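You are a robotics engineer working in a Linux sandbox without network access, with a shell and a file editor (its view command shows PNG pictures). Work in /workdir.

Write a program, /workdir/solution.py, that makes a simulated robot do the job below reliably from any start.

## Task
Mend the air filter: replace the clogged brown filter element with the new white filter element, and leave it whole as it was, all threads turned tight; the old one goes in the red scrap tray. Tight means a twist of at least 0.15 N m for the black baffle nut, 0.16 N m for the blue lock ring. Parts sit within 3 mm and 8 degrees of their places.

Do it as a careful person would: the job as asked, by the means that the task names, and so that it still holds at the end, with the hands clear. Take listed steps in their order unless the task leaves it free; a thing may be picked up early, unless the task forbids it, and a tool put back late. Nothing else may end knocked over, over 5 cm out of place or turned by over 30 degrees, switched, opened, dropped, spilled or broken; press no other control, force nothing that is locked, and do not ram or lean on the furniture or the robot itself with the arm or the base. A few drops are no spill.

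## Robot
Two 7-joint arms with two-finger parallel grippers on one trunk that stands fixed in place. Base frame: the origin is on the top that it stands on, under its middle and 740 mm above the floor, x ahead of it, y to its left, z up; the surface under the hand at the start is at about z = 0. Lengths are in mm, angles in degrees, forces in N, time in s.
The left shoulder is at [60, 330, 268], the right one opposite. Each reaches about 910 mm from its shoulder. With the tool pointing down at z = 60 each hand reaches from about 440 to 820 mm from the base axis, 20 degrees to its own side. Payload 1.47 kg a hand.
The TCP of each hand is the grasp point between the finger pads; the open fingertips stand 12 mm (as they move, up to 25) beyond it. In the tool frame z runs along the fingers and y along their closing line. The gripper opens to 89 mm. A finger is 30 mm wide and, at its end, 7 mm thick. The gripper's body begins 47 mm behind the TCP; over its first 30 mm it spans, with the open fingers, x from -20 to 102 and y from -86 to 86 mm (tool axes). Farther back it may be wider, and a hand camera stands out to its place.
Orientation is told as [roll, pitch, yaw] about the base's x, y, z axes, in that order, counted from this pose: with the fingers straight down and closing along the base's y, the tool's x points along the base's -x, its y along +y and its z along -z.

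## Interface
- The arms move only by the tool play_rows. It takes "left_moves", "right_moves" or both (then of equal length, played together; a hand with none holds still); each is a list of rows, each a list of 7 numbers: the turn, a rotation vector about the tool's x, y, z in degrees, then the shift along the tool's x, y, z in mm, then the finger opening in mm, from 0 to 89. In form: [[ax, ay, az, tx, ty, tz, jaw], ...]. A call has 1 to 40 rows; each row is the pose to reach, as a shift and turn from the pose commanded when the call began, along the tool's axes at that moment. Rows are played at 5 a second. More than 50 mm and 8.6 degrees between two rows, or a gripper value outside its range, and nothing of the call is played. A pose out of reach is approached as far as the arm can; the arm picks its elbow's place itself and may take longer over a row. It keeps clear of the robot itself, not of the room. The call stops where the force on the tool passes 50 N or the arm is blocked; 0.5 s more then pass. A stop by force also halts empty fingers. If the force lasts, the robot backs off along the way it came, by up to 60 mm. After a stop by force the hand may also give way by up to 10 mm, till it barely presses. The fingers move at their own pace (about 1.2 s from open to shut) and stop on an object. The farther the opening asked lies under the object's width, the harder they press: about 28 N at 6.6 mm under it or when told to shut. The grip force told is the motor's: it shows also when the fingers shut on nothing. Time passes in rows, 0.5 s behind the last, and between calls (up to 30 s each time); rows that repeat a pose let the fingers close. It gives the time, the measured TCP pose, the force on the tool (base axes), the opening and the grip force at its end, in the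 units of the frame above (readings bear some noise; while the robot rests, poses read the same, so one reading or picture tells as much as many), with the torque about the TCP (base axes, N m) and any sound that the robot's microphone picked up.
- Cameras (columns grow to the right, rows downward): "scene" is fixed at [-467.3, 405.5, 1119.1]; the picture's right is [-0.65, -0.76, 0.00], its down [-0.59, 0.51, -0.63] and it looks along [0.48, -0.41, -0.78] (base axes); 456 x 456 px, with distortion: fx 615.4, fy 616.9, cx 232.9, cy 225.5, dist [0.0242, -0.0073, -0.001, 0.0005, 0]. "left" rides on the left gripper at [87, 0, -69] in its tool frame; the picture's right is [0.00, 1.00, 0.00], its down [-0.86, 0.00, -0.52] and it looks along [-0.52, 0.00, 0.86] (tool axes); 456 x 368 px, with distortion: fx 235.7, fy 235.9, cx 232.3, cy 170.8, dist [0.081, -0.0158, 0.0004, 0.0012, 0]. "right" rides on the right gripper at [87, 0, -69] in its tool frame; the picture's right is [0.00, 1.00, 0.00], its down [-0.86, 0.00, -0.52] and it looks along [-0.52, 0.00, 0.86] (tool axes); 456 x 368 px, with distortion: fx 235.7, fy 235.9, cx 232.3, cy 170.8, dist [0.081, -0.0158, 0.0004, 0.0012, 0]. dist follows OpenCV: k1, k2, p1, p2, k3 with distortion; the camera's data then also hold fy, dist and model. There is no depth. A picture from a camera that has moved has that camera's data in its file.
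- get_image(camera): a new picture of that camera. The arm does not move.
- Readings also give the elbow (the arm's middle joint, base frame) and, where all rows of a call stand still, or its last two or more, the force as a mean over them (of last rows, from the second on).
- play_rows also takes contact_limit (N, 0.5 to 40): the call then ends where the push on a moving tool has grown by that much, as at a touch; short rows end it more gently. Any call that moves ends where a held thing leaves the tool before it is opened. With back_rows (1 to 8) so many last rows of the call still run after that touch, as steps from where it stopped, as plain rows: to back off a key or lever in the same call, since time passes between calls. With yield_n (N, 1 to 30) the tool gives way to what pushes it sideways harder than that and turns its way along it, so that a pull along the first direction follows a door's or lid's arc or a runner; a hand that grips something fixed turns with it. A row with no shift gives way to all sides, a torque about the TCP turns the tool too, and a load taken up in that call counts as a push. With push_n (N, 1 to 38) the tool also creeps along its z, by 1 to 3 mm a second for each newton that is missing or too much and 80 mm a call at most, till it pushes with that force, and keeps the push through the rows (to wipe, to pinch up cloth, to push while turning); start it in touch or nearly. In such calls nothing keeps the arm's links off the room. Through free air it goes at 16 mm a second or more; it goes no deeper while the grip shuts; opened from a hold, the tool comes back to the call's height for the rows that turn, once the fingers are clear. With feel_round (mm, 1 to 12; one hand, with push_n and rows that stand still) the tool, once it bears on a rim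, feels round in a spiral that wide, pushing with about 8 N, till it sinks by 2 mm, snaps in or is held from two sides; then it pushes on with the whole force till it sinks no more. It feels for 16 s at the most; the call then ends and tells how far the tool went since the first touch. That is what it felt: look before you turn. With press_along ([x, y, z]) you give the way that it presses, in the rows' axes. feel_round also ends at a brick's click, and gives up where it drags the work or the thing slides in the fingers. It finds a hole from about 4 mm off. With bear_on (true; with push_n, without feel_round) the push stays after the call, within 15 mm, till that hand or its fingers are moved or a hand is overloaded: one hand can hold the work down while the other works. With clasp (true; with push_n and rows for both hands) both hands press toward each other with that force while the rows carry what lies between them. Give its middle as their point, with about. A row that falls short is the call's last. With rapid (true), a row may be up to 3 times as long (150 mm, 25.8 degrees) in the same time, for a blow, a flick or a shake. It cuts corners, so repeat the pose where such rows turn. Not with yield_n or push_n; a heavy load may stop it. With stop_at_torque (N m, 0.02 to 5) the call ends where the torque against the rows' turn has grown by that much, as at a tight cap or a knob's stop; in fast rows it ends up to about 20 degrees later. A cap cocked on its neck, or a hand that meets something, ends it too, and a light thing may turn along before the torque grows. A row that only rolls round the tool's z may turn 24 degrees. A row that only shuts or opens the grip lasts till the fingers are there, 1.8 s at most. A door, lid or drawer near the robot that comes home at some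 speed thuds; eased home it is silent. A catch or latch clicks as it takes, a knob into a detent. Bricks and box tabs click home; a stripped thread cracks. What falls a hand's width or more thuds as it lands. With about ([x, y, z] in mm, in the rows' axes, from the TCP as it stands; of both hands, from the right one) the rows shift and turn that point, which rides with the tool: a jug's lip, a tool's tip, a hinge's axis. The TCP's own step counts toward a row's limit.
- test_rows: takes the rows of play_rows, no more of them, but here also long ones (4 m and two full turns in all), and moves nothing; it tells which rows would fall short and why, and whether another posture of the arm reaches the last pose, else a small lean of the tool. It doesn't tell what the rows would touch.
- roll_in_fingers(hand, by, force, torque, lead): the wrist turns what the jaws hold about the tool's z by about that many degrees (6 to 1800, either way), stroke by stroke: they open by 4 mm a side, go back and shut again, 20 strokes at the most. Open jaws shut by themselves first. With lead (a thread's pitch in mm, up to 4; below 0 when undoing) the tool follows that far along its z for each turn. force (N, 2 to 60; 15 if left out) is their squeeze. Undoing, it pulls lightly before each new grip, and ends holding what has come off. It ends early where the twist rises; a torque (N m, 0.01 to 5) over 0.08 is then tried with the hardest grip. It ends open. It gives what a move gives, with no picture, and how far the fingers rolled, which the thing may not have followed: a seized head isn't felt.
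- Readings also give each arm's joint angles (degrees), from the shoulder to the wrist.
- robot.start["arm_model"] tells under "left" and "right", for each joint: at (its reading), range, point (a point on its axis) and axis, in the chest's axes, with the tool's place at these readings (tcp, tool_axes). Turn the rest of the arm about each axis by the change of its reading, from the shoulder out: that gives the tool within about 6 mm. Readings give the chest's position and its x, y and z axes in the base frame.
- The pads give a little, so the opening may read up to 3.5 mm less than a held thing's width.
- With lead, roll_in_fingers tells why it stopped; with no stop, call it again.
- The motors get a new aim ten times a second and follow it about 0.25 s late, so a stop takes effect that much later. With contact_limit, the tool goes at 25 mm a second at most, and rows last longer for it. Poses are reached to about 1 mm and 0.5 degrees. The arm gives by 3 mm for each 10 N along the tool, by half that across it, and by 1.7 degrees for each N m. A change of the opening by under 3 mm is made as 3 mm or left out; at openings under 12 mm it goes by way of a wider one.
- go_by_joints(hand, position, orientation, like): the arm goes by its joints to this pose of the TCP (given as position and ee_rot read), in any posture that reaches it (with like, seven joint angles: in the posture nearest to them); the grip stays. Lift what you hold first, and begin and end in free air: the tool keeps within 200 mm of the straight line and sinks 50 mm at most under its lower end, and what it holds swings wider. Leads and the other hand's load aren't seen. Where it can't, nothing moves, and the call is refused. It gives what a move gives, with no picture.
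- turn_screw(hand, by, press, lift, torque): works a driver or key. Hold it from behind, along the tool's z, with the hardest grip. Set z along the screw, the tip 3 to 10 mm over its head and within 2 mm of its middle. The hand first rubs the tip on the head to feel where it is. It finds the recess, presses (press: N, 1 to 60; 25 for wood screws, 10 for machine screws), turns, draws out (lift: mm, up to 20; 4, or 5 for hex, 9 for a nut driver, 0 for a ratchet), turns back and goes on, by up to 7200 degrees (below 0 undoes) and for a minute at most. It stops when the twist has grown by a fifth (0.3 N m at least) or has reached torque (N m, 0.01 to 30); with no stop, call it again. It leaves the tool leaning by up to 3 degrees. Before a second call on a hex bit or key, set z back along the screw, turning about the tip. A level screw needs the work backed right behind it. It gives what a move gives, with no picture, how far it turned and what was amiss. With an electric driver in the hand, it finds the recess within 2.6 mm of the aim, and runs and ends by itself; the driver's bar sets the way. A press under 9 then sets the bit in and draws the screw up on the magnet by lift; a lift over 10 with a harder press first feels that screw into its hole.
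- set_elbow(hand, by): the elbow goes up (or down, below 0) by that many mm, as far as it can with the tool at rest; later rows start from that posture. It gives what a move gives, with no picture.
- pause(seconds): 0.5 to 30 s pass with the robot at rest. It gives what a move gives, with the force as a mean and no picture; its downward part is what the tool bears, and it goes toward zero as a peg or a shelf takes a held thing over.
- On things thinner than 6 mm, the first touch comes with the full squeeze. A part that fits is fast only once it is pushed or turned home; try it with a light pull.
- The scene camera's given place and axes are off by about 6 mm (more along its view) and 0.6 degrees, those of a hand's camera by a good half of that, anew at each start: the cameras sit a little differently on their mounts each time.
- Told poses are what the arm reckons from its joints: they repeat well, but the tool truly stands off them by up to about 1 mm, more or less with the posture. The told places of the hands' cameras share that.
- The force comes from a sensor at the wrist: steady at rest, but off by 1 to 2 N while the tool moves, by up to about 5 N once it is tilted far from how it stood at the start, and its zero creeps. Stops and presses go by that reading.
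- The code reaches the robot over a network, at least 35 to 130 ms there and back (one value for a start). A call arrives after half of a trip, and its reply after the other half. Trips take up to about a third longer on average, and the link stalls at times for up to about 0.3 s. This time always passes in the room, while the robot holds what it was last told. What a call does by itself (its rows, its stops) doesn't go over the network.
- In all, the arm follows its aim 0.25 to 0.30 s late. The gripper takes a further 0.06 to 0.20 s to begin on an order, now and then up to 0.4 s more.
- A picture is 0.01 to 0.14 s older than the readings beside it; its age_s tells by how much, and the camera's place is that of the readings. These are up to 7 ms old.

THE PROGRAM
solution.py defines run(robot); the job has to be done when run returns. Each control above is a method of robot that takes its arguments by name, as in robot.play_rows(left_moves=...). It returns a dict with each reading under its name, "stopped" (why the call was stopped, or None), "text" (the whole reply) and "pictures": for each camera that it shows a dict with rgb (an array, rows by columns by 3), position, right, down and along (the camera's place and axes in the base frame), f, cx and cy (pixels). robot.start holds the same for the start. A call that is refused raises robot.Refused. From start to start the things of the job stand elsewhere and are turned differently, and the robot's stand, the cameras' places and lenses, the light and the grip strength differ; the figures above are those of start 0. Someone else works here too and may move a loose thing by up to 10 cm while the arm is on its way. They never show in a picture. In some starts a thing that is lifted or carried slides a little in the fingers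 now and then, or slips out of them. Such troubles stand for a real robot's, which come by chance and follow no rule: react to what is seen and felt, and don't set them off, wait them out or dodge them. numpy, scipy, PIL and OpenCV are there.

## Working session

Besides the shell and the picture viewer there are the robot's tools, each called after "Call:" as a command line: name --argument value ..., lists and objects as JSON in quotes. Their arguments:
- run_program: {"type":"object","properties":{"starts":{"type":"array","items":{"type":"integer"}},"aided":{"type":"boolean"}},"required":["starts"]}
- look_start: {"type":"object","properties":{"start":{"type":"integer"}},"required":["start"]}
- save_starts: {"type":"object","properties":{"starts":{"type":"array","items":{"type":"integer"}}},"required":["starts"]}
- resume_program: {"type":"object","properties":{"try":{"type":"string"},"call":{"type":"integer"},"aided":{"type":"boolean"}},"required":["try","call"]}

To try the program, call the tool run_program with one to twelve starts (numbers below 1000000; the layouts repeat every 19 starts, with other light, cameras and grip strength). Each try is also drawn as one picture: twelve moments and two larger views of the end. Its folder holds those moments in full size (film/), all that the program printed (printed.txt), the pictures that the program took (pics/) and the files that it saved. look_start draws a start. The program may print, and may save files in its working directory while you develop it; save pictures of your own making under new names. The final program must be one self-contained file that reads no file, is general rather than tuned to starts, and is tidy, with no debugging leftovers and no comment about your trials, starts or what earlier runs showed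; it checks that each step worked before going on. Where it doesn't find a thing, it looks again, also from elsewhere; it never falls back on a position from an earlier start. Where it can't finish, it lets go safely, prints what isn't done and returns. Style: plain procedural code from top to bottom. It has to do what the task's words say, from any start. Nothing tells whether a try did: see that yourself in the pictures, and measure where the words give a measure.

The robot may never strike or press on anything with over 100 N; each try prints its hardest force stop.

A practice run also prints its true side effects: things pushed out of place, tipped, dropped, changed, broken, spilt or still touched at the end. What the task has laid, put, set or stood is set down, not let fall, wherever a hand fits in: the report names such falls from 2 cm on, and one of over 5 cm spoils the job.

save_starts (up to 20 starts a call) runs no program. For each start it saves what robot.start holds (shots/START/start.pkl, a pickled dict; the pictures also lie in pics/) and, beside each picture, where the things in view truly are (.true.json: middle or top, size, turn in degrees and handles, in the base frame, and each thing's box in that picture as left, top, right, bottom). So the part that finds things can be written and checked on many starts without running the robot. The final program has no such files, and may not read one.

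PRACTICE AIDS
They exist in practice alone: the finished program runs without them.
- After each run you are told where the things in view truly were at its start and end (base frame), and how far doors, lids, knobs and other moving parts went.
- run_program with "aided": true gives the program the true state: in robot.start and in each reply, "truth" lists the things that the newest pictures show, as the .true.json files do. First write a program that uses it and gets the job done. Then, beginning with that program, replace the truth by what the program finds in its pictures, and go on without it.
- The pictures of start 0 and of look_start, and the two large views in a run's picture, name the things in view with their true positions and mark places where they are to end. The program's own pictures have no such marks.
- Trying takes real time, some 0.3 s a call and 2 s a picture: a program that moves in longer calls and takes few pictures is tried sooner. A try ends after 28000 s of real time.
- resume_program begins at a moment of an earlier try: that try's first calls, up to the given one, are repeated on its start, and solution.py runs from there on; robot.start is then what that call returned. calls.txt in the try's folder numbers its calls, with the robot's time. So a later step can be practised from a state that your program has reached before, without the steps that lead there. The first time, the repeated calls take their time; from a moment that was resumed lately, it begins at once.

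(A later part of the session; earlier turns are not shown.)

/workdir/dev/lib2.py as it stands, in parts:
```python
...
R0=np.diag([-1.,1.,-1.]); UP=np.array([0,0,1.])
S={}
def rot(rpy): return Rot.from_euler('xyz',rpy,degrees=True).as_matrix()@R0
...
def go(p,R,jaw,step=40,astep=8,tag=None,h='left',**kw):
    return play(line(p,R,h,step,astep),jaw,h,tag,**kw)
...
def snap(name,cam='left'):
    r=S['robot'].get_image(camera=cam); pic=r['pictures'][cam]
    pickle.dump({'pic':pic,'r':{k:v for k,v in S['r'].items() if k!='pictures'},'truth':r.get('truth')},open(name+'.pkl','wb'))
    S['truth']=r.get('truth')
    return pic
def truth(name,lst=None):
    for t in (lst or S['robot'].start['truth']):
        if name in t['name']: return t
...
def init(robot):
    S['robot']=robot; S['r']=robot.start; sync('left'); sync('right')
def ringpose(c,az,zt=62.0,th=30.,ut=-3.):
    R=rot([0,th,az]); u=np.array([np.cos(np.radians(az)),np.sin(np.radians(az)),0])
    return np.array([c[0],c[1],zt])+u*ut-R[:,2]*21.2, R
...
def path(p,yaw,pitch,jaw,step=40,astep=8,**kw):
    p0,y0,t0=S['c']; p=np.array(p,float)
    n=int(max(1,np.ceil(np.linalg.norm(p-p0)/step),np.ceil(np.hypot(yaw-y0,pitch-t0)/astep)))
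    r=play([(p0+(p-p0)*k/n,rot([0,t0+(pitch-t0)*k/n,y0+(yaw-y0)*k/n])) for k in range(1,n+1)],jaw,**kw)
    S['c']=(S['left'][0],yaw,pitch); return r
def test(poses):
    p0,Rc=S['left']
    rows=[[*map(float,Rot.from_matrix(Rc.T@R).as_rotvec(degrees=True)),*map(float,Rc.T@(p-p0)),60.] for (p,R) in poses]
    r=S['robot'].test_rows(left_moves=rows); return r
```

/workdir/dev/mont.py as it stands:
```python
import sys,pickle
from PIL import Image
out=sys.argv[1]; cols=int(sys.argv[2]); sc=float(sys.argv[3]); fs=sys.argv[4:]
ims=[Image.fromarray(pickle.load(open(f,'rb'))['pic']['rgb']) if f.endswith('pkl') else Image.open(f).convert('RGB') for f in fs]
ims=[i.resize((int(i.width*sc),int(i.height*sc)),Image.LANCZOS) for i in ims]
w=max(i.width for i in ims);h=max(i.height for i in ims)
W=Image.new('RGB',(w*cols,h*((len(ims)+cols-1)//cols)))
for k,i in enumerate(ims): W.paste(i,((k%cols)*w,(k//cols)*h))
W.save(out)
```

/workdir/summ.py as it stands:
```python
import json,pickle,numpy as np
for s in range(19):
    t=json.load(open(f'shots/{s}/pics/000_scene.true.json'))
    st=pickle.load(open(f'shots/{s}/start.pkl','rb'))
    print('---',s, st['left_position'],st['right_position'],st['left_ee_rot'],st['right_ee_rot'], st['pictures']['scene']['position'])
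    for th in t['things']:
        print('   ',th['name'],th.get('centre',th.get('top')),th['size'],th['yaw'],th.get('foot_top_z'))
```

```bash
cd /workdir; python summ.py | grep -v -e guard -e nut -e bowl -e 'scrap \[' -e brown | cut -c1-110; cat runs/015_start8/printed.txt | cut -c1-300; python - <<'E'
import pickle
s=pickle.load(open('shots/8/start.pkl','rb'))
print(s.keys()); print(s['arm_model']); print(s['text'])
E
```

```text
--- 0 [388.6, -48.1, 334.6] [418.3, -486.4, 371.6] [0.0, 0.0, 0.0] [0.0, 0.0, 0.0] [-467.3  405.5 1119.1]
    new white filter element [247.0, -98.0, 18.0] [25.0, 24.0, 36.0] -4.0 [0.0, 36.0]
    blue lock ring [140.0, -120.0, 61.0] [58.0, 58.0, 16.0] -90.0 [53.0, 69.0]
    leaflet [420.0, -219.0, 133.0] [420.0, 193.0, 265.0] -89.0 [0.0, 265.0]
    red scrap tray [144.0, 73.0, 18.0] [130.0, 100.0, 35.0] -132.0 [0.0, 35.0]
--- 1 [391.6, 18.3, 414.5] [292.9, -259.9, 417.7] [0.1, 0.0, 0.0] [0.0, 0.0, 0.0] [-207.4 -125.4 1055.2]
    new white filter element [121.0, -110.0, 18.0] [25.0, 24.0, 36.0] -116.0 [0.0, 36.0]
    blue lock ring [190.0, -170.0, 61.0] [58.0, 58.0, 16.0] -90.0 [53.0, 69.0]
    leaflet [429.0, -246.0, 133.0] [420.0, 193.0, 265.0] -75.0 [0.0, 265.0]
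--- 2 [369.1, 131.1, 402.2] [392.5, -245.7, 332.7] [0.1, 0.0, 0.0] [-0.1, 0.0, -0.1] [-259.  -970.3 1503.4]
    new white filter element [274.0, 62.0, 18.0] [25.0, 24.0, 36.0] -33.0 [0.0, 36.0]
    blue lock ring [140.0, -120.0, 61.0] [58.0, 58.0, 16.0] -90.0 [53.0, 69.0]
    leaflet [406.0, -256.0, 133.0] [420.0, 193.0, 265.0] -75.0 [0.0, 265.0]
    red scrap tray [386.0, 202.0, 18.0] [130.0, 100.0, 35.0] -121.0 [0.0, 35.0]
--- 3 [319.5, -24.4, 414.9] [438.5, -499.2, 379.6] [0.0, 0.0, 0.0] [0.0, 0.0, 0.0] [ -72.6   57.8 1081.3]
    new white filter element [117.0, -51.0, 18.0] [25.0, 24.0, 36.0] -118.0 [0.0, 36.0]
    blue lock ring [190.0, -170.0, 61.0] [58.0, 58.0, 16.0] -90.0 [53.0, 69.0]
    leaflet [474.0, -180.0, 133.0] [420.0, 193.0, 265.0] -89.0 [0.0, 265.0]
    red scrap tray [279.0, 116.0, 18.0] [130.0, 100.0, 35.0] 158.0 [0.0, 35.0]
--- 4 [460.8, 41.4, 344.8] [359.0, -291.7, 332.1] [0.0, 0.0, 0.0] [0.0, 0.0, 0.0] [ -45.8  -18.6 1009.7]
    new white filter element [228.0, -177.0, 18.0] [25.0, 24.0, 36.0] -44.0 [0.0, 36.0]
    blue lock ring [140.0, -120.0, 61.0] [58.0, 58.0, 16.0] -90.0 [53.0, 69.0]
    leaflet [411.0, -233.0, 133.0] [420.0, 193.0, 265.0] -103.0 [0.0, 265.0]
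    red scrap tray [419.0, 114.0, 18.0] [130.0, 100.0, 35.0] -69.0 [0.0, 35.0]
--- 5 [318.9, -31.9, 383.4] [361.1, -401.9, 369.5] [0.0, 0.0, 0.0] [0.0, -0.1, 0.0] [-182.   233.8  827.8]
    new white filter element [102.0, -40.0, 18.0] [25.0, 24.0, 36.0] -137.0 [0.0, 36.0]
    blue lock ring [140.0, -170.0, 61.0] [58.0, 58.0, 16.0] -90.0 [53.0, 69.0]
    leaflet [479.0, -188.0, 133.0] [420.0, 193.0, 265.0] -95.0 [0.0, 265.0]
    red scrap tray [288.0, -123.0, 18.0] [130.0, 100.0, 35.0] 88.0 [0.0, 35.0]
--- 6 [349.2, 176.5, 337.4] [375.8, -111.1, 379.6] [0.1, -0.2, -0.1] [0.0, -0.1, -0.1] [-167.  -144.7 1031.5]
    new white filter element [180.0, 49.0, 18.0] [25.0, 24.0, 36.0] 54.0 [0.0, 36.0]
    blue lock ring [190.0, -70.0, 61.0] [58.0, 58.0, 16.0] -90.0 [53.0, 69.0]
    leaflet [453.0, -180.0, 133.0] [420.0, 193.0, 265.0] -77.0 [0.0, 265.0]
    red scrap tray [339.0, 263.0, 18.0] [130.0, 100.0, 35.0] -94.0 [0.0, 35.0]
--- 7 [317.9, -43.1, 402.1] [431.0, -466.6, 385.4] [0.0, 0.0, 0.0] [0.0, 0.0, 0.0] [-193.5  365.4  873. ]
    new white filter element [174.0, -289.0, 18.0] [25.0, 24.0, 36.0] -33.0 [0.0, 36.0]
    blue lock ring [140.0, -170.0, 61.0] [58.0, 58.0, 16.0] -90.0 [53.0, 69.0]
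    leaflet [396.0, -236.0, 133.0] [420.0, 193.0, 265.0] -90.0 [0.0, 265.0]
    red scrap tray [212.0, 109.0, 18.0] [130.0, 100.0, 35.0] -132.0 [0.0, 35.0]
--- 8 [391.1, -22.5, 399.6] [345.0, -435.2, 410.5] [0.0, 0.0, 0.0] [0.2, 0.0, 0.0] [-100.6   -2.3  777.8]
    new white filter element [137.0, -54.0, 18.0] [25.0, 24.0, 36.0] -65.0 [0.0, 36.0]
    blue lock ring [140.0, -220.0, 61.0] [58.0, 58.0, 16.0] -90.0 [53.0, 69.0]
    leaflet [392.0, -267.0, 133.0] [420.0, 193.0, 265.0] -79.0 [0.0, 265.0]
--- 9 [503.9, 19.7, 348.7] [438.9, -489.4, 328.7] [-0.2, 0.2, 0.2] [0.0, 0.0, -0.1] [-89.5   3.9 787.5]
    new white filter element [235.0, 55.0, 18.0] [25.0, 24.0, 36.0] -58.0 [0.0, 36.0]
    blue lock ring [190.0, -220.0, 61.0] [58.0, 58.0, 16.0] -90.0 [53.0, 69.0]
    leaflet [450.0, -302.0, 133.0] [420.0, 193.0, 265.0] -94.0 [0.0, 265.0]
    foam crash pad [530.0, 300.0, 10.0] [96.0, 38.0, 20.0] -89.0 [0.0, 20.0]
--- 10 [391.9, 6.2, 414.3] [364.7, -284.6, 391.7] [0.0, 0.1, 0.0] [0.0, 0.0, 0.0] [ -71.5 -138.3 1015.1]
    new white filter element [288.0, -147.0, 18.0] [25.0, 24.0, 36.0] 170.0 [0.0, 36.0]
    blue lock ring [190.0, -170.0, 61.0] [58.0, 58.0, 16.0] -90.0 [53.0, 69.0]
    leaflet [460.0, -203.0, 133.0] [420.0, 193.0, 265.0] -98.0 [0.0, 265.0]
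--- 11 [319.3, 25.0, 379.8] [386.0, -369.5, 313.4] [0.1, 0.1, -0.1] [0.0, -0.1, 0.0] [-67.5  94.6 960.2]
    new white filter element [374.0, 116.0, 18.0] [25.0, 24.0, 36.0] 0.0 [0.0, 36.0]
    blue lock ring [190.0, -170.0, 61.0] [58.0, 58.0, 16.0] -90.0 [53.0, 69.0]
    leaflet [499.0, -178.0, 133.0] [420.0, 193.0, 265.0] -97.0 [0.0, 265.0]
    red scrap tray [156.0, 73.0, 18.0] [130.0, 100.0, 35.0] 47.0 [0.0, 35.0]
--- 12 [463.1, 16.3, 361.4] [344.6, -309.3, 397.4] [0.1, 0.0, 0.2] [0.0, 0.0, 0.0] [-626.7  316.6 1545.4]
    new white filter element [177.0, -54.0, 18.0] [25.0, 24.0, 36.0] -115.0 [0.0, 36.0]
    blue lock ring [190.0, -170.0, 61.0] [58.0, 58.0, 16.0] -90.0 [53.0, 69.0]
    leaflet [496.0, -306.0, 133.0] [420.0, 193.0, 265.0] -73.0 [0.0, 265.0]
    red scrap tray [427.0, 127.0, 18.0] [130.0, 100.0, 35.0] -132.0 [0.0, 35.0]
--- 13 [391.4, -16.6, 390.7] [337.9, -316.4, 358.4] [0.0, 0.0, 0.0] [0.0, 0.0, 0.0] [ -57.8 -274.7  952.6]
    new white filter element [264.0, -67.0, 18.0] [25.0, 24.0, 36.0] 43.0 [0.0, 36.0]
    blue lock ring [190.0, -170.0, 61.0] [58.0, 58.0, 16.0] -90.0 [53.0, 69.0]
    leaflet [453.0, -212.0, 133.0] [420.0, 193.0, 265.0] -100.0 [0.0, 265.0]
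    red scrap tray [195.0, 94.0, 18.0] [130.0, 100.0, 35.0] -11.0 [0.0, 35.0]
--- 14 [318.1, 33.0, 407.2] [351.9, -300.4, 367.8] [0.0, 0.0, -0.2] [0.0, 0.0, 0.0] [ 169.8 -949.8  511.3]
    new white filter element [268.0, -11.0, 18.0] [25.0, 24.0, 36.0] 74.0 [0.0, 36.0]
    blue lock ring [140.0, -170.0, 61.0] [58.0, 58.0, 16.0] -90.0 [53.0, 69.0]
    leaflet [410.0, -290.0, 133.0] [420.0, 193.0, 265.0] -70.0 [0.0, 265.0]
    red scrap tray [335.0, 234.0, 18.0] [130.0, 100.0, 35.0] -101.0 [0.0, 35.0]
--- 15 [319.2, 30.0, 402.2] [341.0, -312.6, 394.5] [-0.1, -0.1, 0.0] [-0.1, 0.0, 0.0] [ -56.9 -519.5  819.9]
    new white filter element [269.0, 11.0, 18.0] [25.0, 24.0, 36.0] 89.0 [0.0, 36.0]
    blue lock ring [190.0, -220.0, 61.0] [58.0, 58.0, 16.0] -90.0 [53.0, 69.0]
    leaflet [486.0, -172.0, 133.0] [420.0, 193.0, 265.0] -92.0 [0.0, 265.0]
    red scrap tray [411.0, 148.0, 18.0] [130.0, 100.0, 35.0] -120.0 [0.0, 35.0]
--- 16 [390.5, -32.8, 293.1] [403.4, -426.3, 417.4] [0.0, 0.0, 0.0] [0.0, 0.0, -0.1] [ -294.2 -1145.4   563.4]
    new white filter element [331.0, -57.0, 18.0] [25.0, 24.0, 36.0] 66.0 [0.0, 36.0]
    blue lock ring [190.0, -220.0, 61.0] [58.0, 58.0, 16.0] -90.0 [53.0, 69.0]
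    red scrap tray [497.0, 78.0, 18.0] [130.0, 100.0, 35.0] -141.0 [0.0, 35.0]
    leaflet [506.0, -260.0, 133.0] [420.0, 193.0, 265.0] -96.0 [0.0, 265.0]
--- 17 [388.5, -49.1, 293.4] [336.2, -418.6, 399.0] [0.0, -0.1, -0.1] [0.1, 0.0, -0.1] [ -92.1   91.  1024.2]
    new white filter element [230.0, -298.0, 18.0] [25.0, 24.0, 36.0] -30.0 [0.0, 36.0]
    blue lock ring [140.0, -220.0, 61.0] [58.0, 58.0, 16.0] -90.0 [53.0, 69.0]
    leaflet [447.0, -198.0, 133.0] [420.0, 193.0, 265.0] -92.0 [0.0, 265.0]
    red scrap tray [279.0, 141.0, 18.0] [130.0, 100.0, 35.0] -128.0 [0.0, 35.0]
--- 18 [462.5, -11.4, 367.8] [424.2, -422.4, 378.6] [0.0, 0.0, 0.0] [0.0, -0.1, 0.0] [-92.8 -10.3 785. ]
    new white filter element [239.0, -55.0, 18.0] [25.0, 24.0, 36.0] 147.0 [0.0, 36.0]
    blue lock ring [190.0, -170.0, 61.0] [58.0, 58.0, 16.0] -90.0 [53.0, 69.0]
    leaflet [497.0, -247.0, 133.0] [420.0, 193.0, 265.0] -98.0 [0.0, 265.0]
    red scrap tray [434.0, 83.0, 18.0] [130.0, 100.0, 35.0] -71.0 [0.0, 35.0]
-50 [-48.0, -8.4, -1.8, 94.4, -0.1, 94.3, 130.3] [65.2, -338.0, 565.9]
 vert . . . . . . . . . . . . . . . . . . . . . . .
left hand would fall short: row 4, 5 (row 4: the arm would meet the other arm; short by 60.0 mm and 0.0 degrees; no clear posture reaches the last pose from here; it does with the tool turned by [0.0, 30.0, 0.0] degrees about the base axes)
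 ring . . . . . . . . . . . . . . .
-90 [-86.4, -8.5, -3.1, 94.4, -0.3, 94.3, 90.6] [58.0, -338.9, 566.0]
 vert . . . . . . . . . . . . . . . . . . . . . . .
left hand would fall short: row 4, 5 (row 4: the arm would meet the other arm; short by 26.0 mm and 0.0 degrees; no clear posture reaches the last pose from here; it does with the tool turned by [0.0, 15.0, 0.0] degrees about the base axes)
 ring . . . . . 15 30 45 . 75 . 105 120 135 .
-130 [-124.5, -8.6, -4.8, 94.6, -0.6, 94.2, 50.8] [52.0, -334.0, 566.1]
 vert . . . . 0 . . . . . . 105 . . . . 180 . . . . 255 270
left hand would fall short: row 3, 4, 5 (row 3: joint 7 at its end (1 is at the shoulder); short by 0.0 mm and 9.0 degrees; another posture of the arm reaches the last pose)
 ring . . . -15 0 15 30 45 60 75 90 105 120 135 .
1.0 [[-0.3 -0.5 -0.2 -0.2 -0.2 -0.5 -0.5 -0.2 -0.5  0.1 -0.4 -0.2]
 [ 0.2  0.7 -0.2  0.1 -0.1  0.9 -0.   0.1 -0.3 -0.   0.3 -0.3]
 [ 0.4  0.1  0.  -0.1 -0.4  0.6  0.3  0.3  0.1  0.2  0.  -0.1]]
2.0 [[-0.3 -0.7 -0.3 -0.4 -0.8  0.3 -0.2 -0.4 -0.1 -0.2  0.  -1.2]
 [ 0.4 -0.3  0.1  0.2 -0.   0.3  0.   0.5  0.7  0.6  0.1  0.4]
 [-0.4  0.9  0.2  0.3  0.2  0.1 -0.4  0.4  0.5  0.2  0.1  0.2]]
4.0 [[-0.6 -0.1 -0.5 -0.5  0.  -0.9 -1.  -0.4 -0.5 -0.6 -0.5 -0.5]
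 [ 0.1  0.7  0.   0.   0.6  0.  -0.1  0.2  0.   0.9  0.1  0.7]
 [ 0.5  0.1 -0.1  0.4 -0.5 -0.1  0.1  0.1  0.6 -0.4  0.   0. ]]
dict_keys(['stopped', 'text', 'time_s', 'left_position', 'left_ee_rot', 'left_contact_force', 'left_torque', 'left_gripper_width', 'left_grasp_force', 'left_joint angles', 'left_elbow', 'right_position', 'right_ee_rot', 'right_contact_force', 'right_torque', 'right_gripper_width', 'right_grasp_force', 'right_joint angles', 'right_elbow', 'chest position', 'chest axes', 'head pan, tilt', 'pictures', 'arm_model'])
{'left': {'at': [39.19, 3.01, 7.95, 85.13, -0.42, 91.9, -132.88], 'range': [[-175.0, 175.0], [-116.0, 118.0], [-175.0, 175.0], [-3.0, 181.0], [-175.0, 175.0], [-95.0, 178.0], [-175.0, 175.0]], 'point': [[60.0, 330.0, 0.0], [60.0, 330.0, 0.0], [71.9, 320.3, 292.6], [107.6, 281.8, 289.9], [339.2, 33.3, 378.7], [339.2, 33.3, 378.7], [390.9, -22.4, 281.6]], 'axis': [[0.0, 0.0, -1.0], [0.6319, 0.7751, 0.0], [-0.0407, 0.0332, -0.9986], [0.7329, 0.6803, -0.0073], [-0.6801, 0.7324, -0.033], [0.7328, 0.6805, 0.0001], [0.0001, -0.0002, 1.0]], 'slides': [False, False, False, False, False, False, False], 'tcp': [390.9, -22.4, 131.8], 'tool_axes': [[-1.0, 0.0, 0.0001], [0.0, 1.0, 0.0002], [-0.0001, 0.0002, -1.0]]}, 'right': {'at': [-57.24, -34.99, 23.03, 114.7, 13.26, 97.97, 143.81], 'range': [[-175.0, 175.0], [-116.0, 118.0], [-175.0, 175.0], [-3.0, 181.0], [-175.0, 175.0], [-95.0, 178.0], [-175.0, 175.0]], 'point': [[60.0, -330.0, 0.0], [60.0, -330.0, 0.0], [-30.9, -188.7, 240.1], [7.8, -210.9, 267.8], [283.5, -391.0, 389.5], [283.5, -391.0, 389.5], [344.9, -435.6, 292.4]], 'axis': [[0.0, 0.0, 1.0], [0.8409, 0.5412, 0.0], [-0.3103, 0.4822, 0.8193], [0.6005, 0.7676, -0.2243], [0.7992, -0.5852, 0.1371], [0.5904, 0.8071, 0.003], [0.0005, 0.0033, -1.0]],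 'slides': [False, False, False, False, False, False, False], 'tcp': [345.0, -435.1, 142.6], 'tool_axes': [[-1.0, -0.0001, -0.0005], [-0.0001, 1.0, 0.0033], [0.0005, 0.0033, -1.0]]}}
time_s: 0.0
left_position: [391.1, -22.5, 399.6]
left_ee_rot: [0.0, 0.0, 0.0]
left_contact_force: [0.0, 0.0, 0.0]
left_torque: [0.0, 0.0, 0.0]
left_gripper_width: 88.8
left_grasp_force: 0.0
left_joint angles: [39.2, 3.0, 8.0, 85.1, -0.4, 91.9, -132.9]
left_elbow: [108.0, 282.0, 558.0]
right_position: [345.0, -435.2, 410.5]
right_ee_rot: [0.2, 0.0, 0.0]
right_contact_force: [0.0, 0.0, 0.0]
right_torque: [0.0, 0.0, 0.0]
right_gripper_width: 88.8
right_grasp_force: 0.2
right_joint angles: [-57.2, -35.0, 23.0, 114.7, 13.3, 98.0, 143.8]
right_elbow: [8.0, -210.9, 535.8]
chest position: [-0.1, 0.3, 268.1]
chest axes: [[1.0, 0.0, 0.0], [0.0, 1.0, 0.0], [0.0, 0.0, 1.0]]
head pan, tilt: [-2.2, 67.7]
```

```bash
cd /workdir; python dev/mont.py /tmp/m.png 4 1 runs/014_start{4,6,8,9}/survey0.pkl runs/014_start{4,6,8,9}/survey1.pkl; cat dev/e12.py
```

```text
def path(p,yaw,pitch,jaw,step=40,astep=8,**kw):
    p0,y0,t0=S['c']; p=np.array(p,float)
    n=int(max(1,np.ceil(np.linalg.norm(p-p0)/step),np.ceil(np.hypot(yaw-y0,pitch-t0)/astep)))
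    r=play([(p0+(p-p0)*k/n,rot([0,t0+(pitch-t0)*k/n,y0+(yaw-y0)*k/n])) for k in range(1,n+1)],jaw,**kw)
    S['c']=(S['left'][0],yaw,pitch); return r
def test(poses):
    p0,Rc=S['left']
    rows=[[*map(float,Rot.from_matrix(Rc.T@R).as_rotvec(degrees=True)),*map(float,Rc.T@(p-p0)),60.] for (p,R) in poses]
    r=S['robot'].test_rows(left_moves=rows); return r
def run(robot):
    init(robot); S['c']=(S['left'][0],0,0)
    c=np.array(truth('ring')['centre'][:2]+[0.])
    go([330,-560,420],rot([0,0,-30]),89,h='right'); go([150,-740,400],rot([0,0,-80]),89,h='right',tag='right'); print(S['r']['right_joint angles'])
    z=S['c'][0][2]
    path([300,0,max(z,330)],0,0,89); path([300,-130,380],0,30,89); snap('survey0')
    path([400,110,380],0,30,89,tag='sv'); snap('survey1')
    k=0
    for yaw,pitch,off,z in ((0,0,0,170),(0,30,10,175),(70,30,10,175),(90,0,0,230),(180,0,0,170),(135,0,40,200)):
        R=rot([0,pitch,yaw]); path(c+[0,0,z]+R[:,1]*off,yaw,pitch,89); snap(f'cal{k}'); k+=1
    path(c+[0,0,200],90,0,89)
    for lo,hi in ((90,-70),(90,270)):
        r=test([(c+[0,0,114],rot([0,0,90]))]+[(c+[0,0,114],rot([0,0,y])) for y in np.linspace(lo,hi,int(abs(hi-lo)/10)+1)[1:]]); print('nut',lo,hi,r['text'][:420]); 
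    print(list(r.keys()))
    path(c+[0,0,200],30,30,89)
    for lo,hi in ((30,-70),(30,150)):
        r=test([ringpose(c,y) for y in np.linspace(lo,hi,int(abs(hi-lo)/10)+1)]); print('ring',lo,hi,r['text'][:420])
    snap('scene','scene')
    path(c+[0,0,170],0,0,89)
    if abs(c[1]+120)<1:
        for ax in range(3):
            out=[]
            for d in list(np.arange(0,1.6,.25))+list(np.arange(1.25,-1.6,-.25))+list(np.arange(-1.25,.1,.25)):
                q=c+[0,0,170]; q[ax]+=d; play([(q,rot([0,0,0]))],89); out.append(round(pose()[0][ax]-(c+[0,0,170])[ax],1))
            print(ax,' '.join(map(str,out)))
```

View /tmp/m.png

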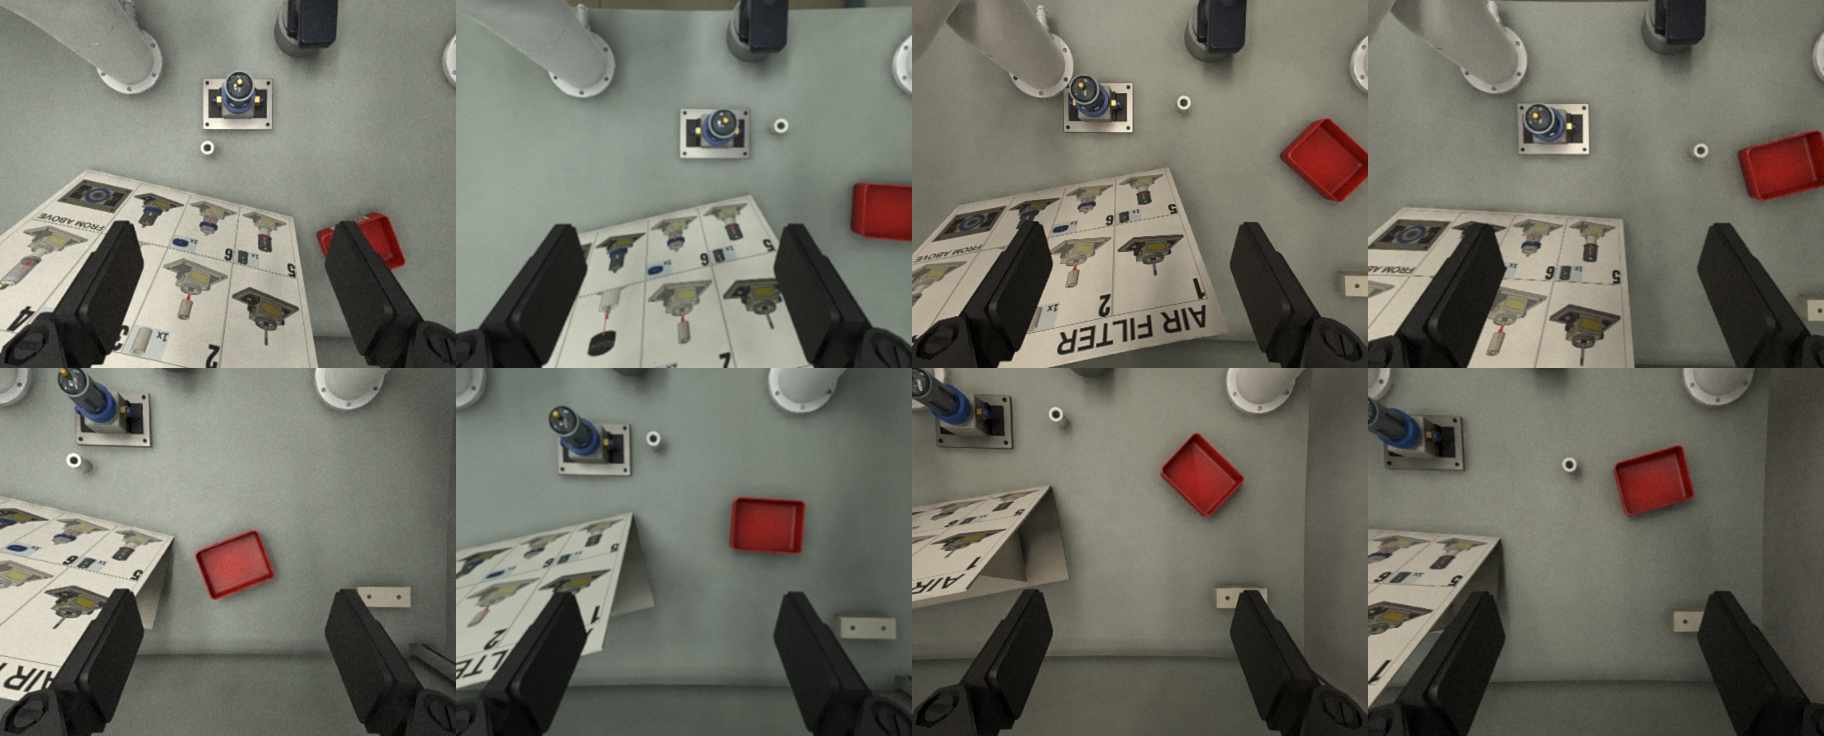

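```bash
cd /workdir; cat > dev/e14.py <<'E'
def ok(poses):
    t=test(poses)['text']; return 'every row is in reach' in t, t
def run(robot):
    init(robot); S['c']=(S['left'][0],0,0)
    c=np.array(truth('ring')['centre'][:2]+[0.])
    go([330,-560,450],rot([0,0,0]),89,h='right')
    z=S['c'][0][2]
    path([260,-60,max(z,330)],0,0,89); path([260,-120,230],0,0,89)
    for like,p in (([-172,0,80,90,0,90,90],(60,-750,420)),([140,0,130,90,0,90,90],(60,-750,420)),([110,0,160,90,0,90,90],(60,-750,420))):
        try:
            r=robot.go_by_joints(hand='right',position=list(p),orientation=[0,0,0],like=like); S['r']=r; print(like,r['right_joint angles'],r['right_elbow'],r['time_s'],r['stopped'],r['text'][-200:])
        except robot.Refused as e: print('refused',e); continue
        snap(f'sc{like[0]}','scene')
        out=[]; msg=None
        for y in range(-60,271,15):
            o,t=ok([(np.array([260,-120,230.]),rot([0,0,a])) for a in np.linspace(0,y,4)[1:]]+[(c+[0,0,200],rot([0,0,y])),(c+[0,0,96],rot([0,0,y]))]); out.append(str(y) if o else '.'); msg=msg if o else t
        print(' vert',' '.join(out)); print(msg)
        out=[]
        for y in range(-60,151,15):
            o,t=ok([(np.array([260,-120,230.]),rot([0,30,a])) for a in np.linspace(0,y,4)[1:]]+[ringpose(c,y,170),ringpose(c,y)]); out.append(str(y) if o else '.')
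        print(' ring',' '.join(out))
E
cat dev/lib2.py dev/e14.py > solution.py
```

```text
(no output)
```

Call:
run_program --starts '[8]' --aided true

```text
start 8: the program ran to its end; ended at 10 s after 45 calls; force stops 0; side effects: none; picture: runs/016_start8/film.png
truly, at the start (base frame, mm): new white filter element middle [137.0, -54.0, 18.0], turned -65.0 degrees; clear filter bowl middle [140.0, -220.0, 95.0], turned -90.0 degrees; grey bowl guard middle [140.0, -220.0, 90.0], turned -90.0 degrees; black baffle nut middle [140.0, -220.0, 95.0], turned -90.0 degrees; blue lock ring middle [140.0, -220.0, 61.0], turned -90.0 degrees; scrap top [244.0, 218.0, 4.0], turned -134.0 degrees; leaflet middle [392.0, -267.0, 133.0], turned -79.0 degrees
truly, at the end (base frame, mm): new white filter element middle [137.0, -54.0, 18.0], turned -65.0 degrees; clear filter bowl middle [140.0, -220.0, 95.0], turned -90.0 degrees; grey bowl guard middle [140.0, -220.0, 90.0], turned -90.0 degrees; black baffle nut middle [140.0, -220.0, 95.0], turned -90.0 degrees; blue lock ring middle [140.0, -220.0, 61.0], turned -90.0 degrees; scrap top [244.0, 218.0, 4.0], turned -134.0 degrees; leaflet middle [392.0, -267.0, 133.0], turned -79.0 degrees; red scrap tray middle [244.0, 218.0, 18.0], turned -134.0 degrees
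[-172, 0, 80, 90, 0, 90, 90] [-158.7, -18.1, 55.2, 94.3, 14.8, 96.2, 76.8] [134.2, -347.0, 555.9] 8.0 None -18.1, 55.2, 94.3, 14.8, 96.2, 76.8]
right_elbow: [134.2, -347.0, 555.9]
chest position: [-0.1, 0.3, 268.1]
chest axes: [[1.0, 0.0, 0.0], [0.0, 1.0, 0.0], [0.0, 0.0, 1.0]]
head pan, tilt: [-2.2, 67.7]
 vert . . . . 0 . . . . . . 105 . . . . . . . . . 255 270
left hand would fall short: row 3, 4, 5 (row 3: joint 7 at its end (1 is at the shoulder); short by 0.0 mm and 9.0 degrees; another posture of the arm reaches the last pose)
 ring . . . -15 0 15 30 45 60 75 90 105 120 135 .
refused it found no way there; nothing moved
refused it found no way there; nothing moved
```

```bash
cd /workdir; cat > dev/e14.py <<'E'
def test(poses,jaw=40.):
    p0,Rc=S['left']
    rows=[[*map(float,Rot.from_matrix(Rc.T@R).as_rotvec(degrees=True)),*map(float,Rc.T@(p-p0)),jaw] for (p,R) in poses]
    r=S['robot'].test_rows(left_moves=rows); return r
def ok(poses,jaw=40.):
    t=test(poses,jaw)['text']; return 'every row is in reach' in t, t
def run(robot):
    init(robot); S['c']=(S['left'][0],0,0)
    c=np.array(truth('ring')['centre'][:2]+[0.])
    go([330,-560,450],rot([0,0,0]),89,h='right')
    z=S['c'][0][2]
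    path([260,-60,max(z,330)],0,0,40); path([260,-120,230],0,0,40)
    r=robot.go_by_joints(hand='right',position=[60,-750,420],orientation=[0,0,0],like=[-172,0,80,90,0,90,90]); S['r']=r
    snap('sc','scene')
    for y in range(-60,271,15):
        path([220,-140,230],y,0,40)
        o,t=ok([(c+[0,0,z],rot([0,0,y])) for z in (230,200,170,140,114,96)]); print(y,np.round(S['r']['left_joint angles']),t[:170])
    snap('sc2','scene')
E
cat dev/lib2.py dev/e14.py > solution.py
```

```text
(no output)
```

Call:
run_program --starts '[8]' --aided true

```text
start 8: the program ran to its end; ended at 33 s after 52 calls; force stops 0; side effects: none; picture: runs/017_start8/film.png
truly, at the start (base frame, mm): new white filter element middle [137.0, -54.0, 18.0], turned -65.0 degrees; clear filter bowl middle [140.0, -220.0, 95.0], turned -90.0 degrees; grey bowl guard middle [140.0, -220.0, 90.0], turned -90.0 degrees; black baffle nut middle [140.0, -220.0, 95.0], turned -90.0 degrees; blue lock ring middle [140.0, -220.0, 61.0], turned -90.0 degrees; scrap top [244.0, 218.0, 4.0], turned -134.0 degrees; leaflet middle [392.0, -267.0, 133.0], turned -79.0 degrees
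truly, at the end (base frame, mm): new white filter element middle [137.0, -54.0, 18.0], turned -65.0 degrees; clear filter bowl middle [140.0, -220.0, 95.0], turned -90.0 degrees; grey bowl guard middle [140.0, -220.0, 90.0], turned -90.0 degrees; black baffle nut middle [140.0, -220.0, 95.0], turned -90.0 degrees; blue lock ring middle [140.0, -220.0, 61.0], turned -90.0 degrees; scrap top [244.0, 218.0, 4.0], turned -134.0 degrees; leaflet middle [392.0, -267.0, 133.0], turned -79.0 degrees; red scrap tray middle [244.0, 218.0, 18.0], turned -134.0 degrees
the arm would meet the other arm; short by 26.0 mm and 0.0 degrees; no clear posture reaches the last pose from h
90 [ 52.   6.  20. 110.  -2.  64. -17.] left hand would fall short: row 5, 6 (row 5: the arm would meet the other arm; short by 21.0 mm and 0.0 degrees; no clear posture reaches the last pose from here; it does
105 [ 52.   5.  20. 111.  -2.  64.  -2.] every row is in reach
120 [ 52.   5.  20. 111.  -2.  64.  13.] left hand would fall short: row 1, 2, 3, 4, 5, 6 (row 1: the arm would meet the other arm; short by 7.0 mm and 0.0 degrees; another posture of the arm reaches the last po
135 [ 53.   5.  19. 111.  -2.  64.  28.] left hand would fall short: row 1, 2, 3, 4, 5, 6 (row 1: the arm would meet the other arm; short by 13.0 mm and 0.0 degrees; another posture of the arm reaches the last p
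150 [ 53.   5.  19. 111.  -2.  64.  43.] left hand would fall short: row 1, 2, 3, 4, 5 (row 1: the arm would meet the other arm; short by 14.0 mm and 0.0 degrees; another posture of the arm reaches the last pose
165 [ 54.   5.  18. 111.  -2.  64.  58.] left hand would fall short: row 1, 2, 3 (row 1: the arm would meet the other arm; short by 14.0 mm and 0.0 degrees; another posture of the arm reaches the last pose)
180 [ 54.   5.  18. 111.  -2.  64.  73.] left hand would fall short: row 1, 2 (row 1: the arm would meet the other arm; short by 11.0 mm and 0.0 degrees; another posture of the arm reaches the last pose)
195 [ 54.   5.  17. 111.  -2.  64.  88.] every row is in reach
210 [ 55.   5.  17. 111.  -2.  64. 102.] left hand would fall short: row 1 (row 1: the arm would meet the other arm; short by 8.0 mm and 0.0 degrees; another posture of the arm reaches the last pose)
225 [ 55.   5.  16. 111.  -2.  64. 118.] left hand would fall short: row 1 (row 1: the arm would meet the other arm; short by 11.0 mm and 0.0 degrees; another posture of the arm reaches the last pose)
240 [ 56.   5.  16. 111.  -2.  64. 132.] left hand would fall short: row 1 (row 1: the arm would meet the other arm; short by 8.0 mm and 0.0 degrees; another posture of the arm reaches the last pose)
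255 [ 56.   5.  16. 111.  -2.  64. 147.] left hand would fall short: row 1 (row 1: the arm would meet the other arm; short by 11.0 mm and 0.0 degrees; another posture of the arm reaches the last pose)
270 [ 57.   5.  15. 111.  -2.  64. 162.] left hand would fall short: row 1 (row 1: the arm would meet the other arm; short by 6.0 mm and 0.0 degrees; another posture of the arm reaches the last pose)
```

```bash
cd /workdir; cat runs/017_start8/printed.txt | cut -c1-260; python dev/mont.py /tmp/m.png 2 2 runs/017_start8/sc.pkl runs/017_start8/sc2.pkl
```

```text
-60 [  47.    6.   25.  110.   -3.   64. -167.] left hand would fall short: row 1, 2, 3, 4, 5, 6 (row 1: the arm would meet the other arm; short by 6.0 mm and 0.0 degrees; another posture of the arm reaches the last po
-45 [  48.    6.   24.  111.   -2.   64. -152.] left hand would fall short: row 1, 2, 3, 4, 5, 6 (row 1: the arm would meet the other arm; short by 13.0 mm and 0.0 degrees; another posture of the arm reaches the last p
-30 [  48.    6.   24.  110.   -2.   64. -137.] left hand would fall short: row 1, 2, 3, 4, 5, 6 (row 1: the arm would meet the other arm; short by 12.0 mm and 0.0 degrees; another posture of the arm reaches the last p
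-15 [  49.    6.   24.  111.   -2.   64. -122.] left hand would fall short: row 1, 2, 3, 4, 5, 6 (row 1: the arm would meet the other arm; short by 4.0 mm and 0.0 degrees; another posture of the arm reaches the last po
0 [  49.    6.   23.  110.   -2.   64. -107.] left hand would fall short: row 1 (row 1: the arm would meet the other arm; short by 4.0 mm and 0.0 degrees; another posture of the arm reaches the last pose)
15 [ 49.   5.  23. 111.  -2.  64. -92.] left hand would fall short: row 2, 3, 4, 5, 6 (row 2: the arm would meet the other arm; short by 15.0 mm and 0.0 degrees; another posture of the arm reaches the last pose
30 [ 50.   5.  22. 111.  -2.  64. -77.] left hand would fall short: row 1, 2, 3, 4, 5, 6 (row 1: the arm would meet the other arm; short by 26.0 mm and 0.0 degrees; no clear posture reaches the last pose from h
45 [ 50.   5.  22. 111.  -2.  64. -62.] left hand would fall short: row 1, 2, 3, 4, 5, 6 (row 1: the arm would meet the other arm; short by 35.0 mm and 0.0 degrees; no clear posture reaches the last pose from h
60 [ 51.   5.  21. 111.  -2.  64. -47.] left hand would fall short: row 1, 2, 3, 4, 5, 6 (row 1: the arm would meet the other arm; short by 37.0 mm and 0.0 degrees; no clear posture reaches the last pose from h
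75 [ 51.   5.  21. 111.  -2.  64. -32.] left hand would fall short: row 1, 2, 3, 4, 5, 6 (row 1: the arm would meet the other arm; short by 26.0 mm and 0.0 degrees; no clear posture reaches the last pose from h
90 [ 52.   6.  20. 110.  -2.  64. -17.] left hand would fall short: row 5, 6 (row 5: the arm would meet the other arm; short by 21.0 mm and 0.0 degrees; no clear posture reaches the last pose from here; it does
105 [ 52.   5.  20. 111.  -2.  64.  -2.] every row is in reach
120 [ 52.   5.  20. 111.  -2.  64.  13.] left hand would fall short: row 1, 2, 3, 4, 5, 6 (row 1: the arm would meet the other arm; short by 7.0 mm and 0.0 degrees; another posture of the arm reaches the last po
135 [ 53.   5.  19. 111.  -2.  64.  28.] left hand would fall short: row 1, 2, 3, 4, 5, 6 (row 1: the arm would meet the other arm; short by 13.0 mm and 0.0 degrees; another posture of the arm reaches the last p
150 [ 53.   5.  19. 111.  -2.  64.  43.] left hand would fall short: row 1, 2, 3, 4, 5 (row 1: the arm would meet the other arm; short by 14.0 mm and 0.0 degrees; another posture of the arm reaches the last pose
165 [ 54.   5.  18. 111.  -2.  64.  58.] left hand would fall short: row 1, 2, 3 (row 1: the arm would meet the other arm; short by 14.0 mm and 0.0 degrees; another posture of the arm reaches the last pose)
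180 [ 54.   5.  18. 111.  -2.  64.  73.] left hand would fall short: row 1, 2 (row 1: the arm would meet the other arm; short by 11.0 mm and 0.0 degrees; another posture of the arm reaches the last pose)
195 [ 54.   5.  17. 111.  -2.  64.  88.] every row is in reach
210 [ 55.   5.  17. 111.  -2.  64. 102.] left hand would fall short: row 1 (row 1: the arm would meet the other arm; short by 8.0 mm and 0.0 degrees; another posture of the arm reaches the last pose)
225 [ 55.   5.  16. 111.  -2.  64. 118.] left hand would fall short: row 1 (row 1: the arm would meet the other arm; short by 11.0 mm and 0.0 degrees; another posture of the arm reaches the last pose)
240 [ 56.   5.  16. 111.  -2.  64. 132.] left hand would fall short: row 1 (row 1: the arm would meet the other arm; short by 8.0 mm and 0.0 degrees; another posture of the arm reaches the last pose)
255 [ 56.   5.  16. 111.  -2.  64. 147.] left hand would fall short: row 1 (row 1: the arm would meet the other arm; short by 11.0 mm and 0.0 degrees; another posture of the arm reaches the last pose)
270 [ 57.   5.  15. 111.  -2.  64. 162.] left hand would fall short: row 1 (row 1: the arm would meet the other arm; short by 6.0 mm and 0.0 degrees; another posture of the arm reaches the last pose)
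```

View /tmp/m.png

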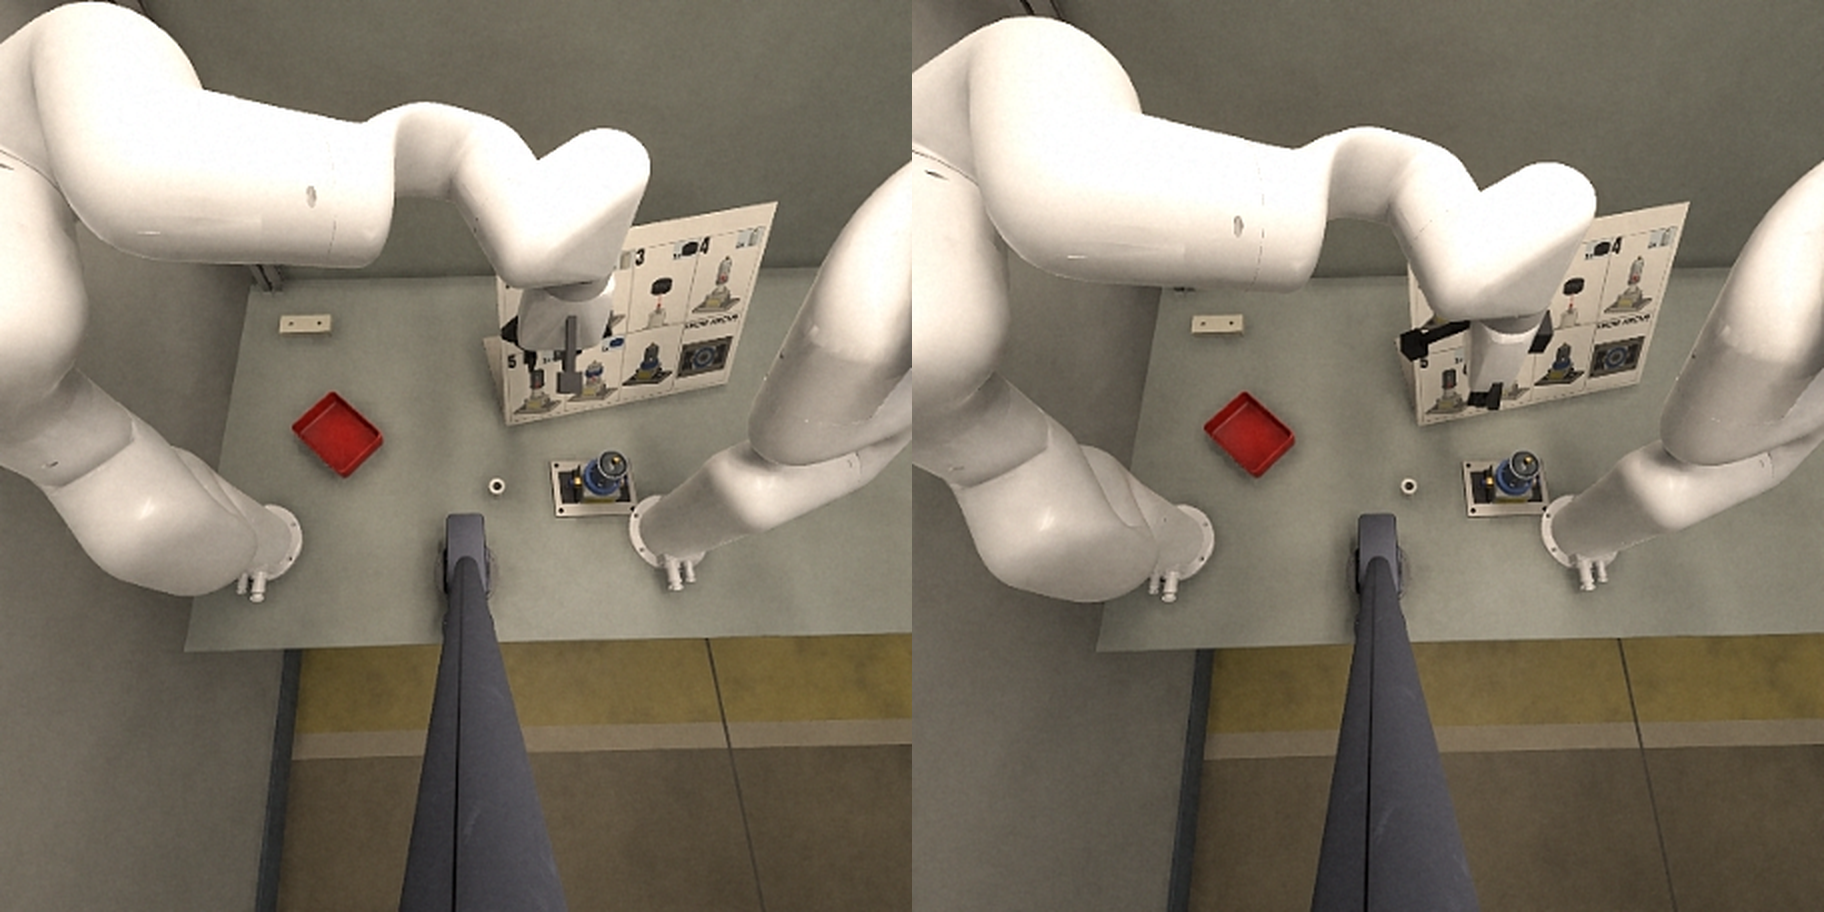

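```bash
cd /workdir; cat > dev/e14.py <<'E'
def test(poses,jaw=40.):
    p0,Rc=S['left']
    rows=[[*map(float,Rot.from_matrix(Rc.T@R).as_rotvec(degrees=True)),*map(float,Rc.T@(p-p0)),jaw] for (p,R) in poses]
    r=S['robot'].test_rows(left_moves=rows); return r
def ok(poses,jaw=40.):
    t=test(poses,jaw)['text']; return 'every row is in reach' in t, t
def fk(st,h,q):
    m=st['arm_model'][h]; p=np.array(m['tcp']); R=np.array(m['tool_axes']).T
    for a,b,pt,ax in list(zip(q,m['at'],m['point'],m['axis']))[::-1]:
        Q=Rot.from_rotvec(np.array(ax)/np.linalg.norm(ax)*np.radians(a-b)).as_matrix(); p=pt+Q@(p-pt); R=Q@R
    return p+st['chest position'],Rot.from_matrix(R@R0).as_euler('xyz',degrees=True)
def run(robot):
    init(robot); S['c']=(S['left'][0],0,0)
    c=np.array(truth('ring')['centre'][:2]+[0.])
    go([330,-560,450],rot([0,0,0]),89,h='right')
    z=S['c'][0][2]
    path([260,-60,max(z,330)],0,0,40); path([260,-120,230],0,0,40)
    for q in ([-170,15,70,115,0,90,90],[-140,20,35,120,0,90,90],[-115,20,10,120,0,90,90]):
        p,o=fk(robot.start,'right',q)
        try: r=robot.go_by_joints(hand='right',position=list(p),orientation=list(o),like=q); S['r']=r
        except robot.Refused as e: print('refused',q,e); continue
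        print(q,p,o,r['right_joint angles'],r['right_elbow'],r['time_s'])
        snap(f'sc{q[0]}','scene'); out=[]
        for y in range(-60,271,15):
            path([220,-140,230],y,0,40)
            o,t=ok([(c+[0,0,z],rot([0,0,y])) for z in (230,200,170,140,114,96)])
            out.append(f'{y}:'+('ok' if o else t.split('row ')[1].split('(')[0].replace(' ','')+'/'+t.split('short by ')[1].split('.')[0]))
        print(' '.join(out))
E
cat dev/lib2.py dev/e14.py > solution.py
```

```text
(no output)
```

Call:
run_program --starts '[8]' --aided true

```text
start 8: the program ran to its end; ended at 101 s after 149 calls; force stops 0; side effects: none; picture: runs/018_start8/film.png
truly, at the start (base frame, mm): new white filter element middle [137.0, -54.0, 18.0], turned -65.0 degrees; clear filter bowl middle [140.0, -220.0, 95.0], turned -90.0 degrees; grey bowl guard middle [140.0, -220.0, 90.0], turned -90.0 degrees; black baffle nut middle [140.0, -220.0, 95.0], turned -90.0 degrees; blue lock ring middle [140.0, -220.0, 61.0], turned -90.0 degrees; scrap top [244.0, 218.0, 4.0], turned -134.0 degrees; leaflet middle [392.0, -267.0, 133.0], turned -79.0 degrees
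truly, at the end (base frame, mm): new white filter element middle [137.0, -54.0, 18.0], turned -65.0 degrees; clear filter bowl middle [140.0, -220.0, 95.0], turned -90.0 degrees; grey bowl guard middle [140.0, -220.0, 90.0], turned -90.0 degrees; black baffle nut middle [140.0, -220.0, 95.0], turned -90.0 degrees; blue lock ring middle [140.0, -220.0, 61.0], turned -90.0 degrees; scrap top [244.0, 218.0, 4.0], turned -134.0 degrees; leaflet middle [392.0, -267.0, 133.0], turned -79.0 degrees; red scrap tray middle [244.0, 218.0, 18.0], turned -134.0 degrees
[-170, 15, 70, 115, 0, 90, 90] [  10.97 -682.08  200.2 ] [ 30.24 -14.08 -10.64] [-164.6, 11.7, 63.4, 115.1, 2.5, 90.0, 87.4] [-6.8, -397.0, 549.9] 8.7
-60:1,2,3,4,5,6/6 -45:1,2,3,4,5,6/13 -30:1,2,3,4,5,6/13 -15:1,2,3,4,5,6/6 0:ok 15:ok 30:1,2,3,4,5,6/26 45:1,2,3,4,5,6/34 60:1,2,3,4,5,6/34 75:1,2,3,4,5,6/21 90:5,6/21 105:ok 120:1,2,3,4,5,6/6 135:1,2,3,4,5,6/13 150:1,2,3,4,5,6/13 165:1,2,3,4,5,6/5 180:ok 195:ok 210:ok 225:ok 240:ok 255:ok 270:ok
[-140, 20, 35, 120, 0, 90, 90] [   3.38 -624.45  116.52] [ 46.6  -11.31 -16.65] [-134.8, 18.9, 29.3, 120.0, 1.5, 90.0, 88.4] [-19.0, -446.2, 530.0] 34.9
-60:1,2,3,4,5,6/4 -45:1,2,3,4,5,6/7 -30:1,2,3,4,5,6/6 -15:ok 0:ok 15:2,3,4,5,6/29 30:1,2,3,4,5,6/25 45:1,2,3,4,5,6/28 60:1,2,3,4,5,6/27 75:1,2,3,4,5,6/7 90:2,3,4,5,6/28 105:ok 120:1,2,3,4,5,6/5 135:1,2,3,4,5,6/7 150:1,2,3,4,5,6/6 165:ok 180:ok 195:ok 210:ok 225:ok 240:ok 255:ok 270:ok
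[-115, 20, 10, 120, 0, 90, 90] [  -8.2  -611.49   97.81] [ 49.72  -3.4  -15.59] [-110.8, 19.8, 5.6, 120.0, 1.0, 90.1, 88.8] [12.1, -470.1, 525.9] 68.3
-60:ok -45:4,5,6/24 -30:4,5,6/25 -15:2,3,4,5,6/29 0:ok 15:2,3,4,5,6/25 30:1,2,3,4,5,6/18 45:1,2,3,4,5,6/19 60:1,2,3,4,5,6/25 75:1,2,3,4,5,6/25 90:1,2,3,4,5,6/18 105:2,3,4,5,6/30 120:ok 135:4,5,6/25 150:4,5,6/25 165:2,3,4,5,6/29 180:ok 195:ok 210:ok 225:ok 240:ok 255:ok 270:ok
```

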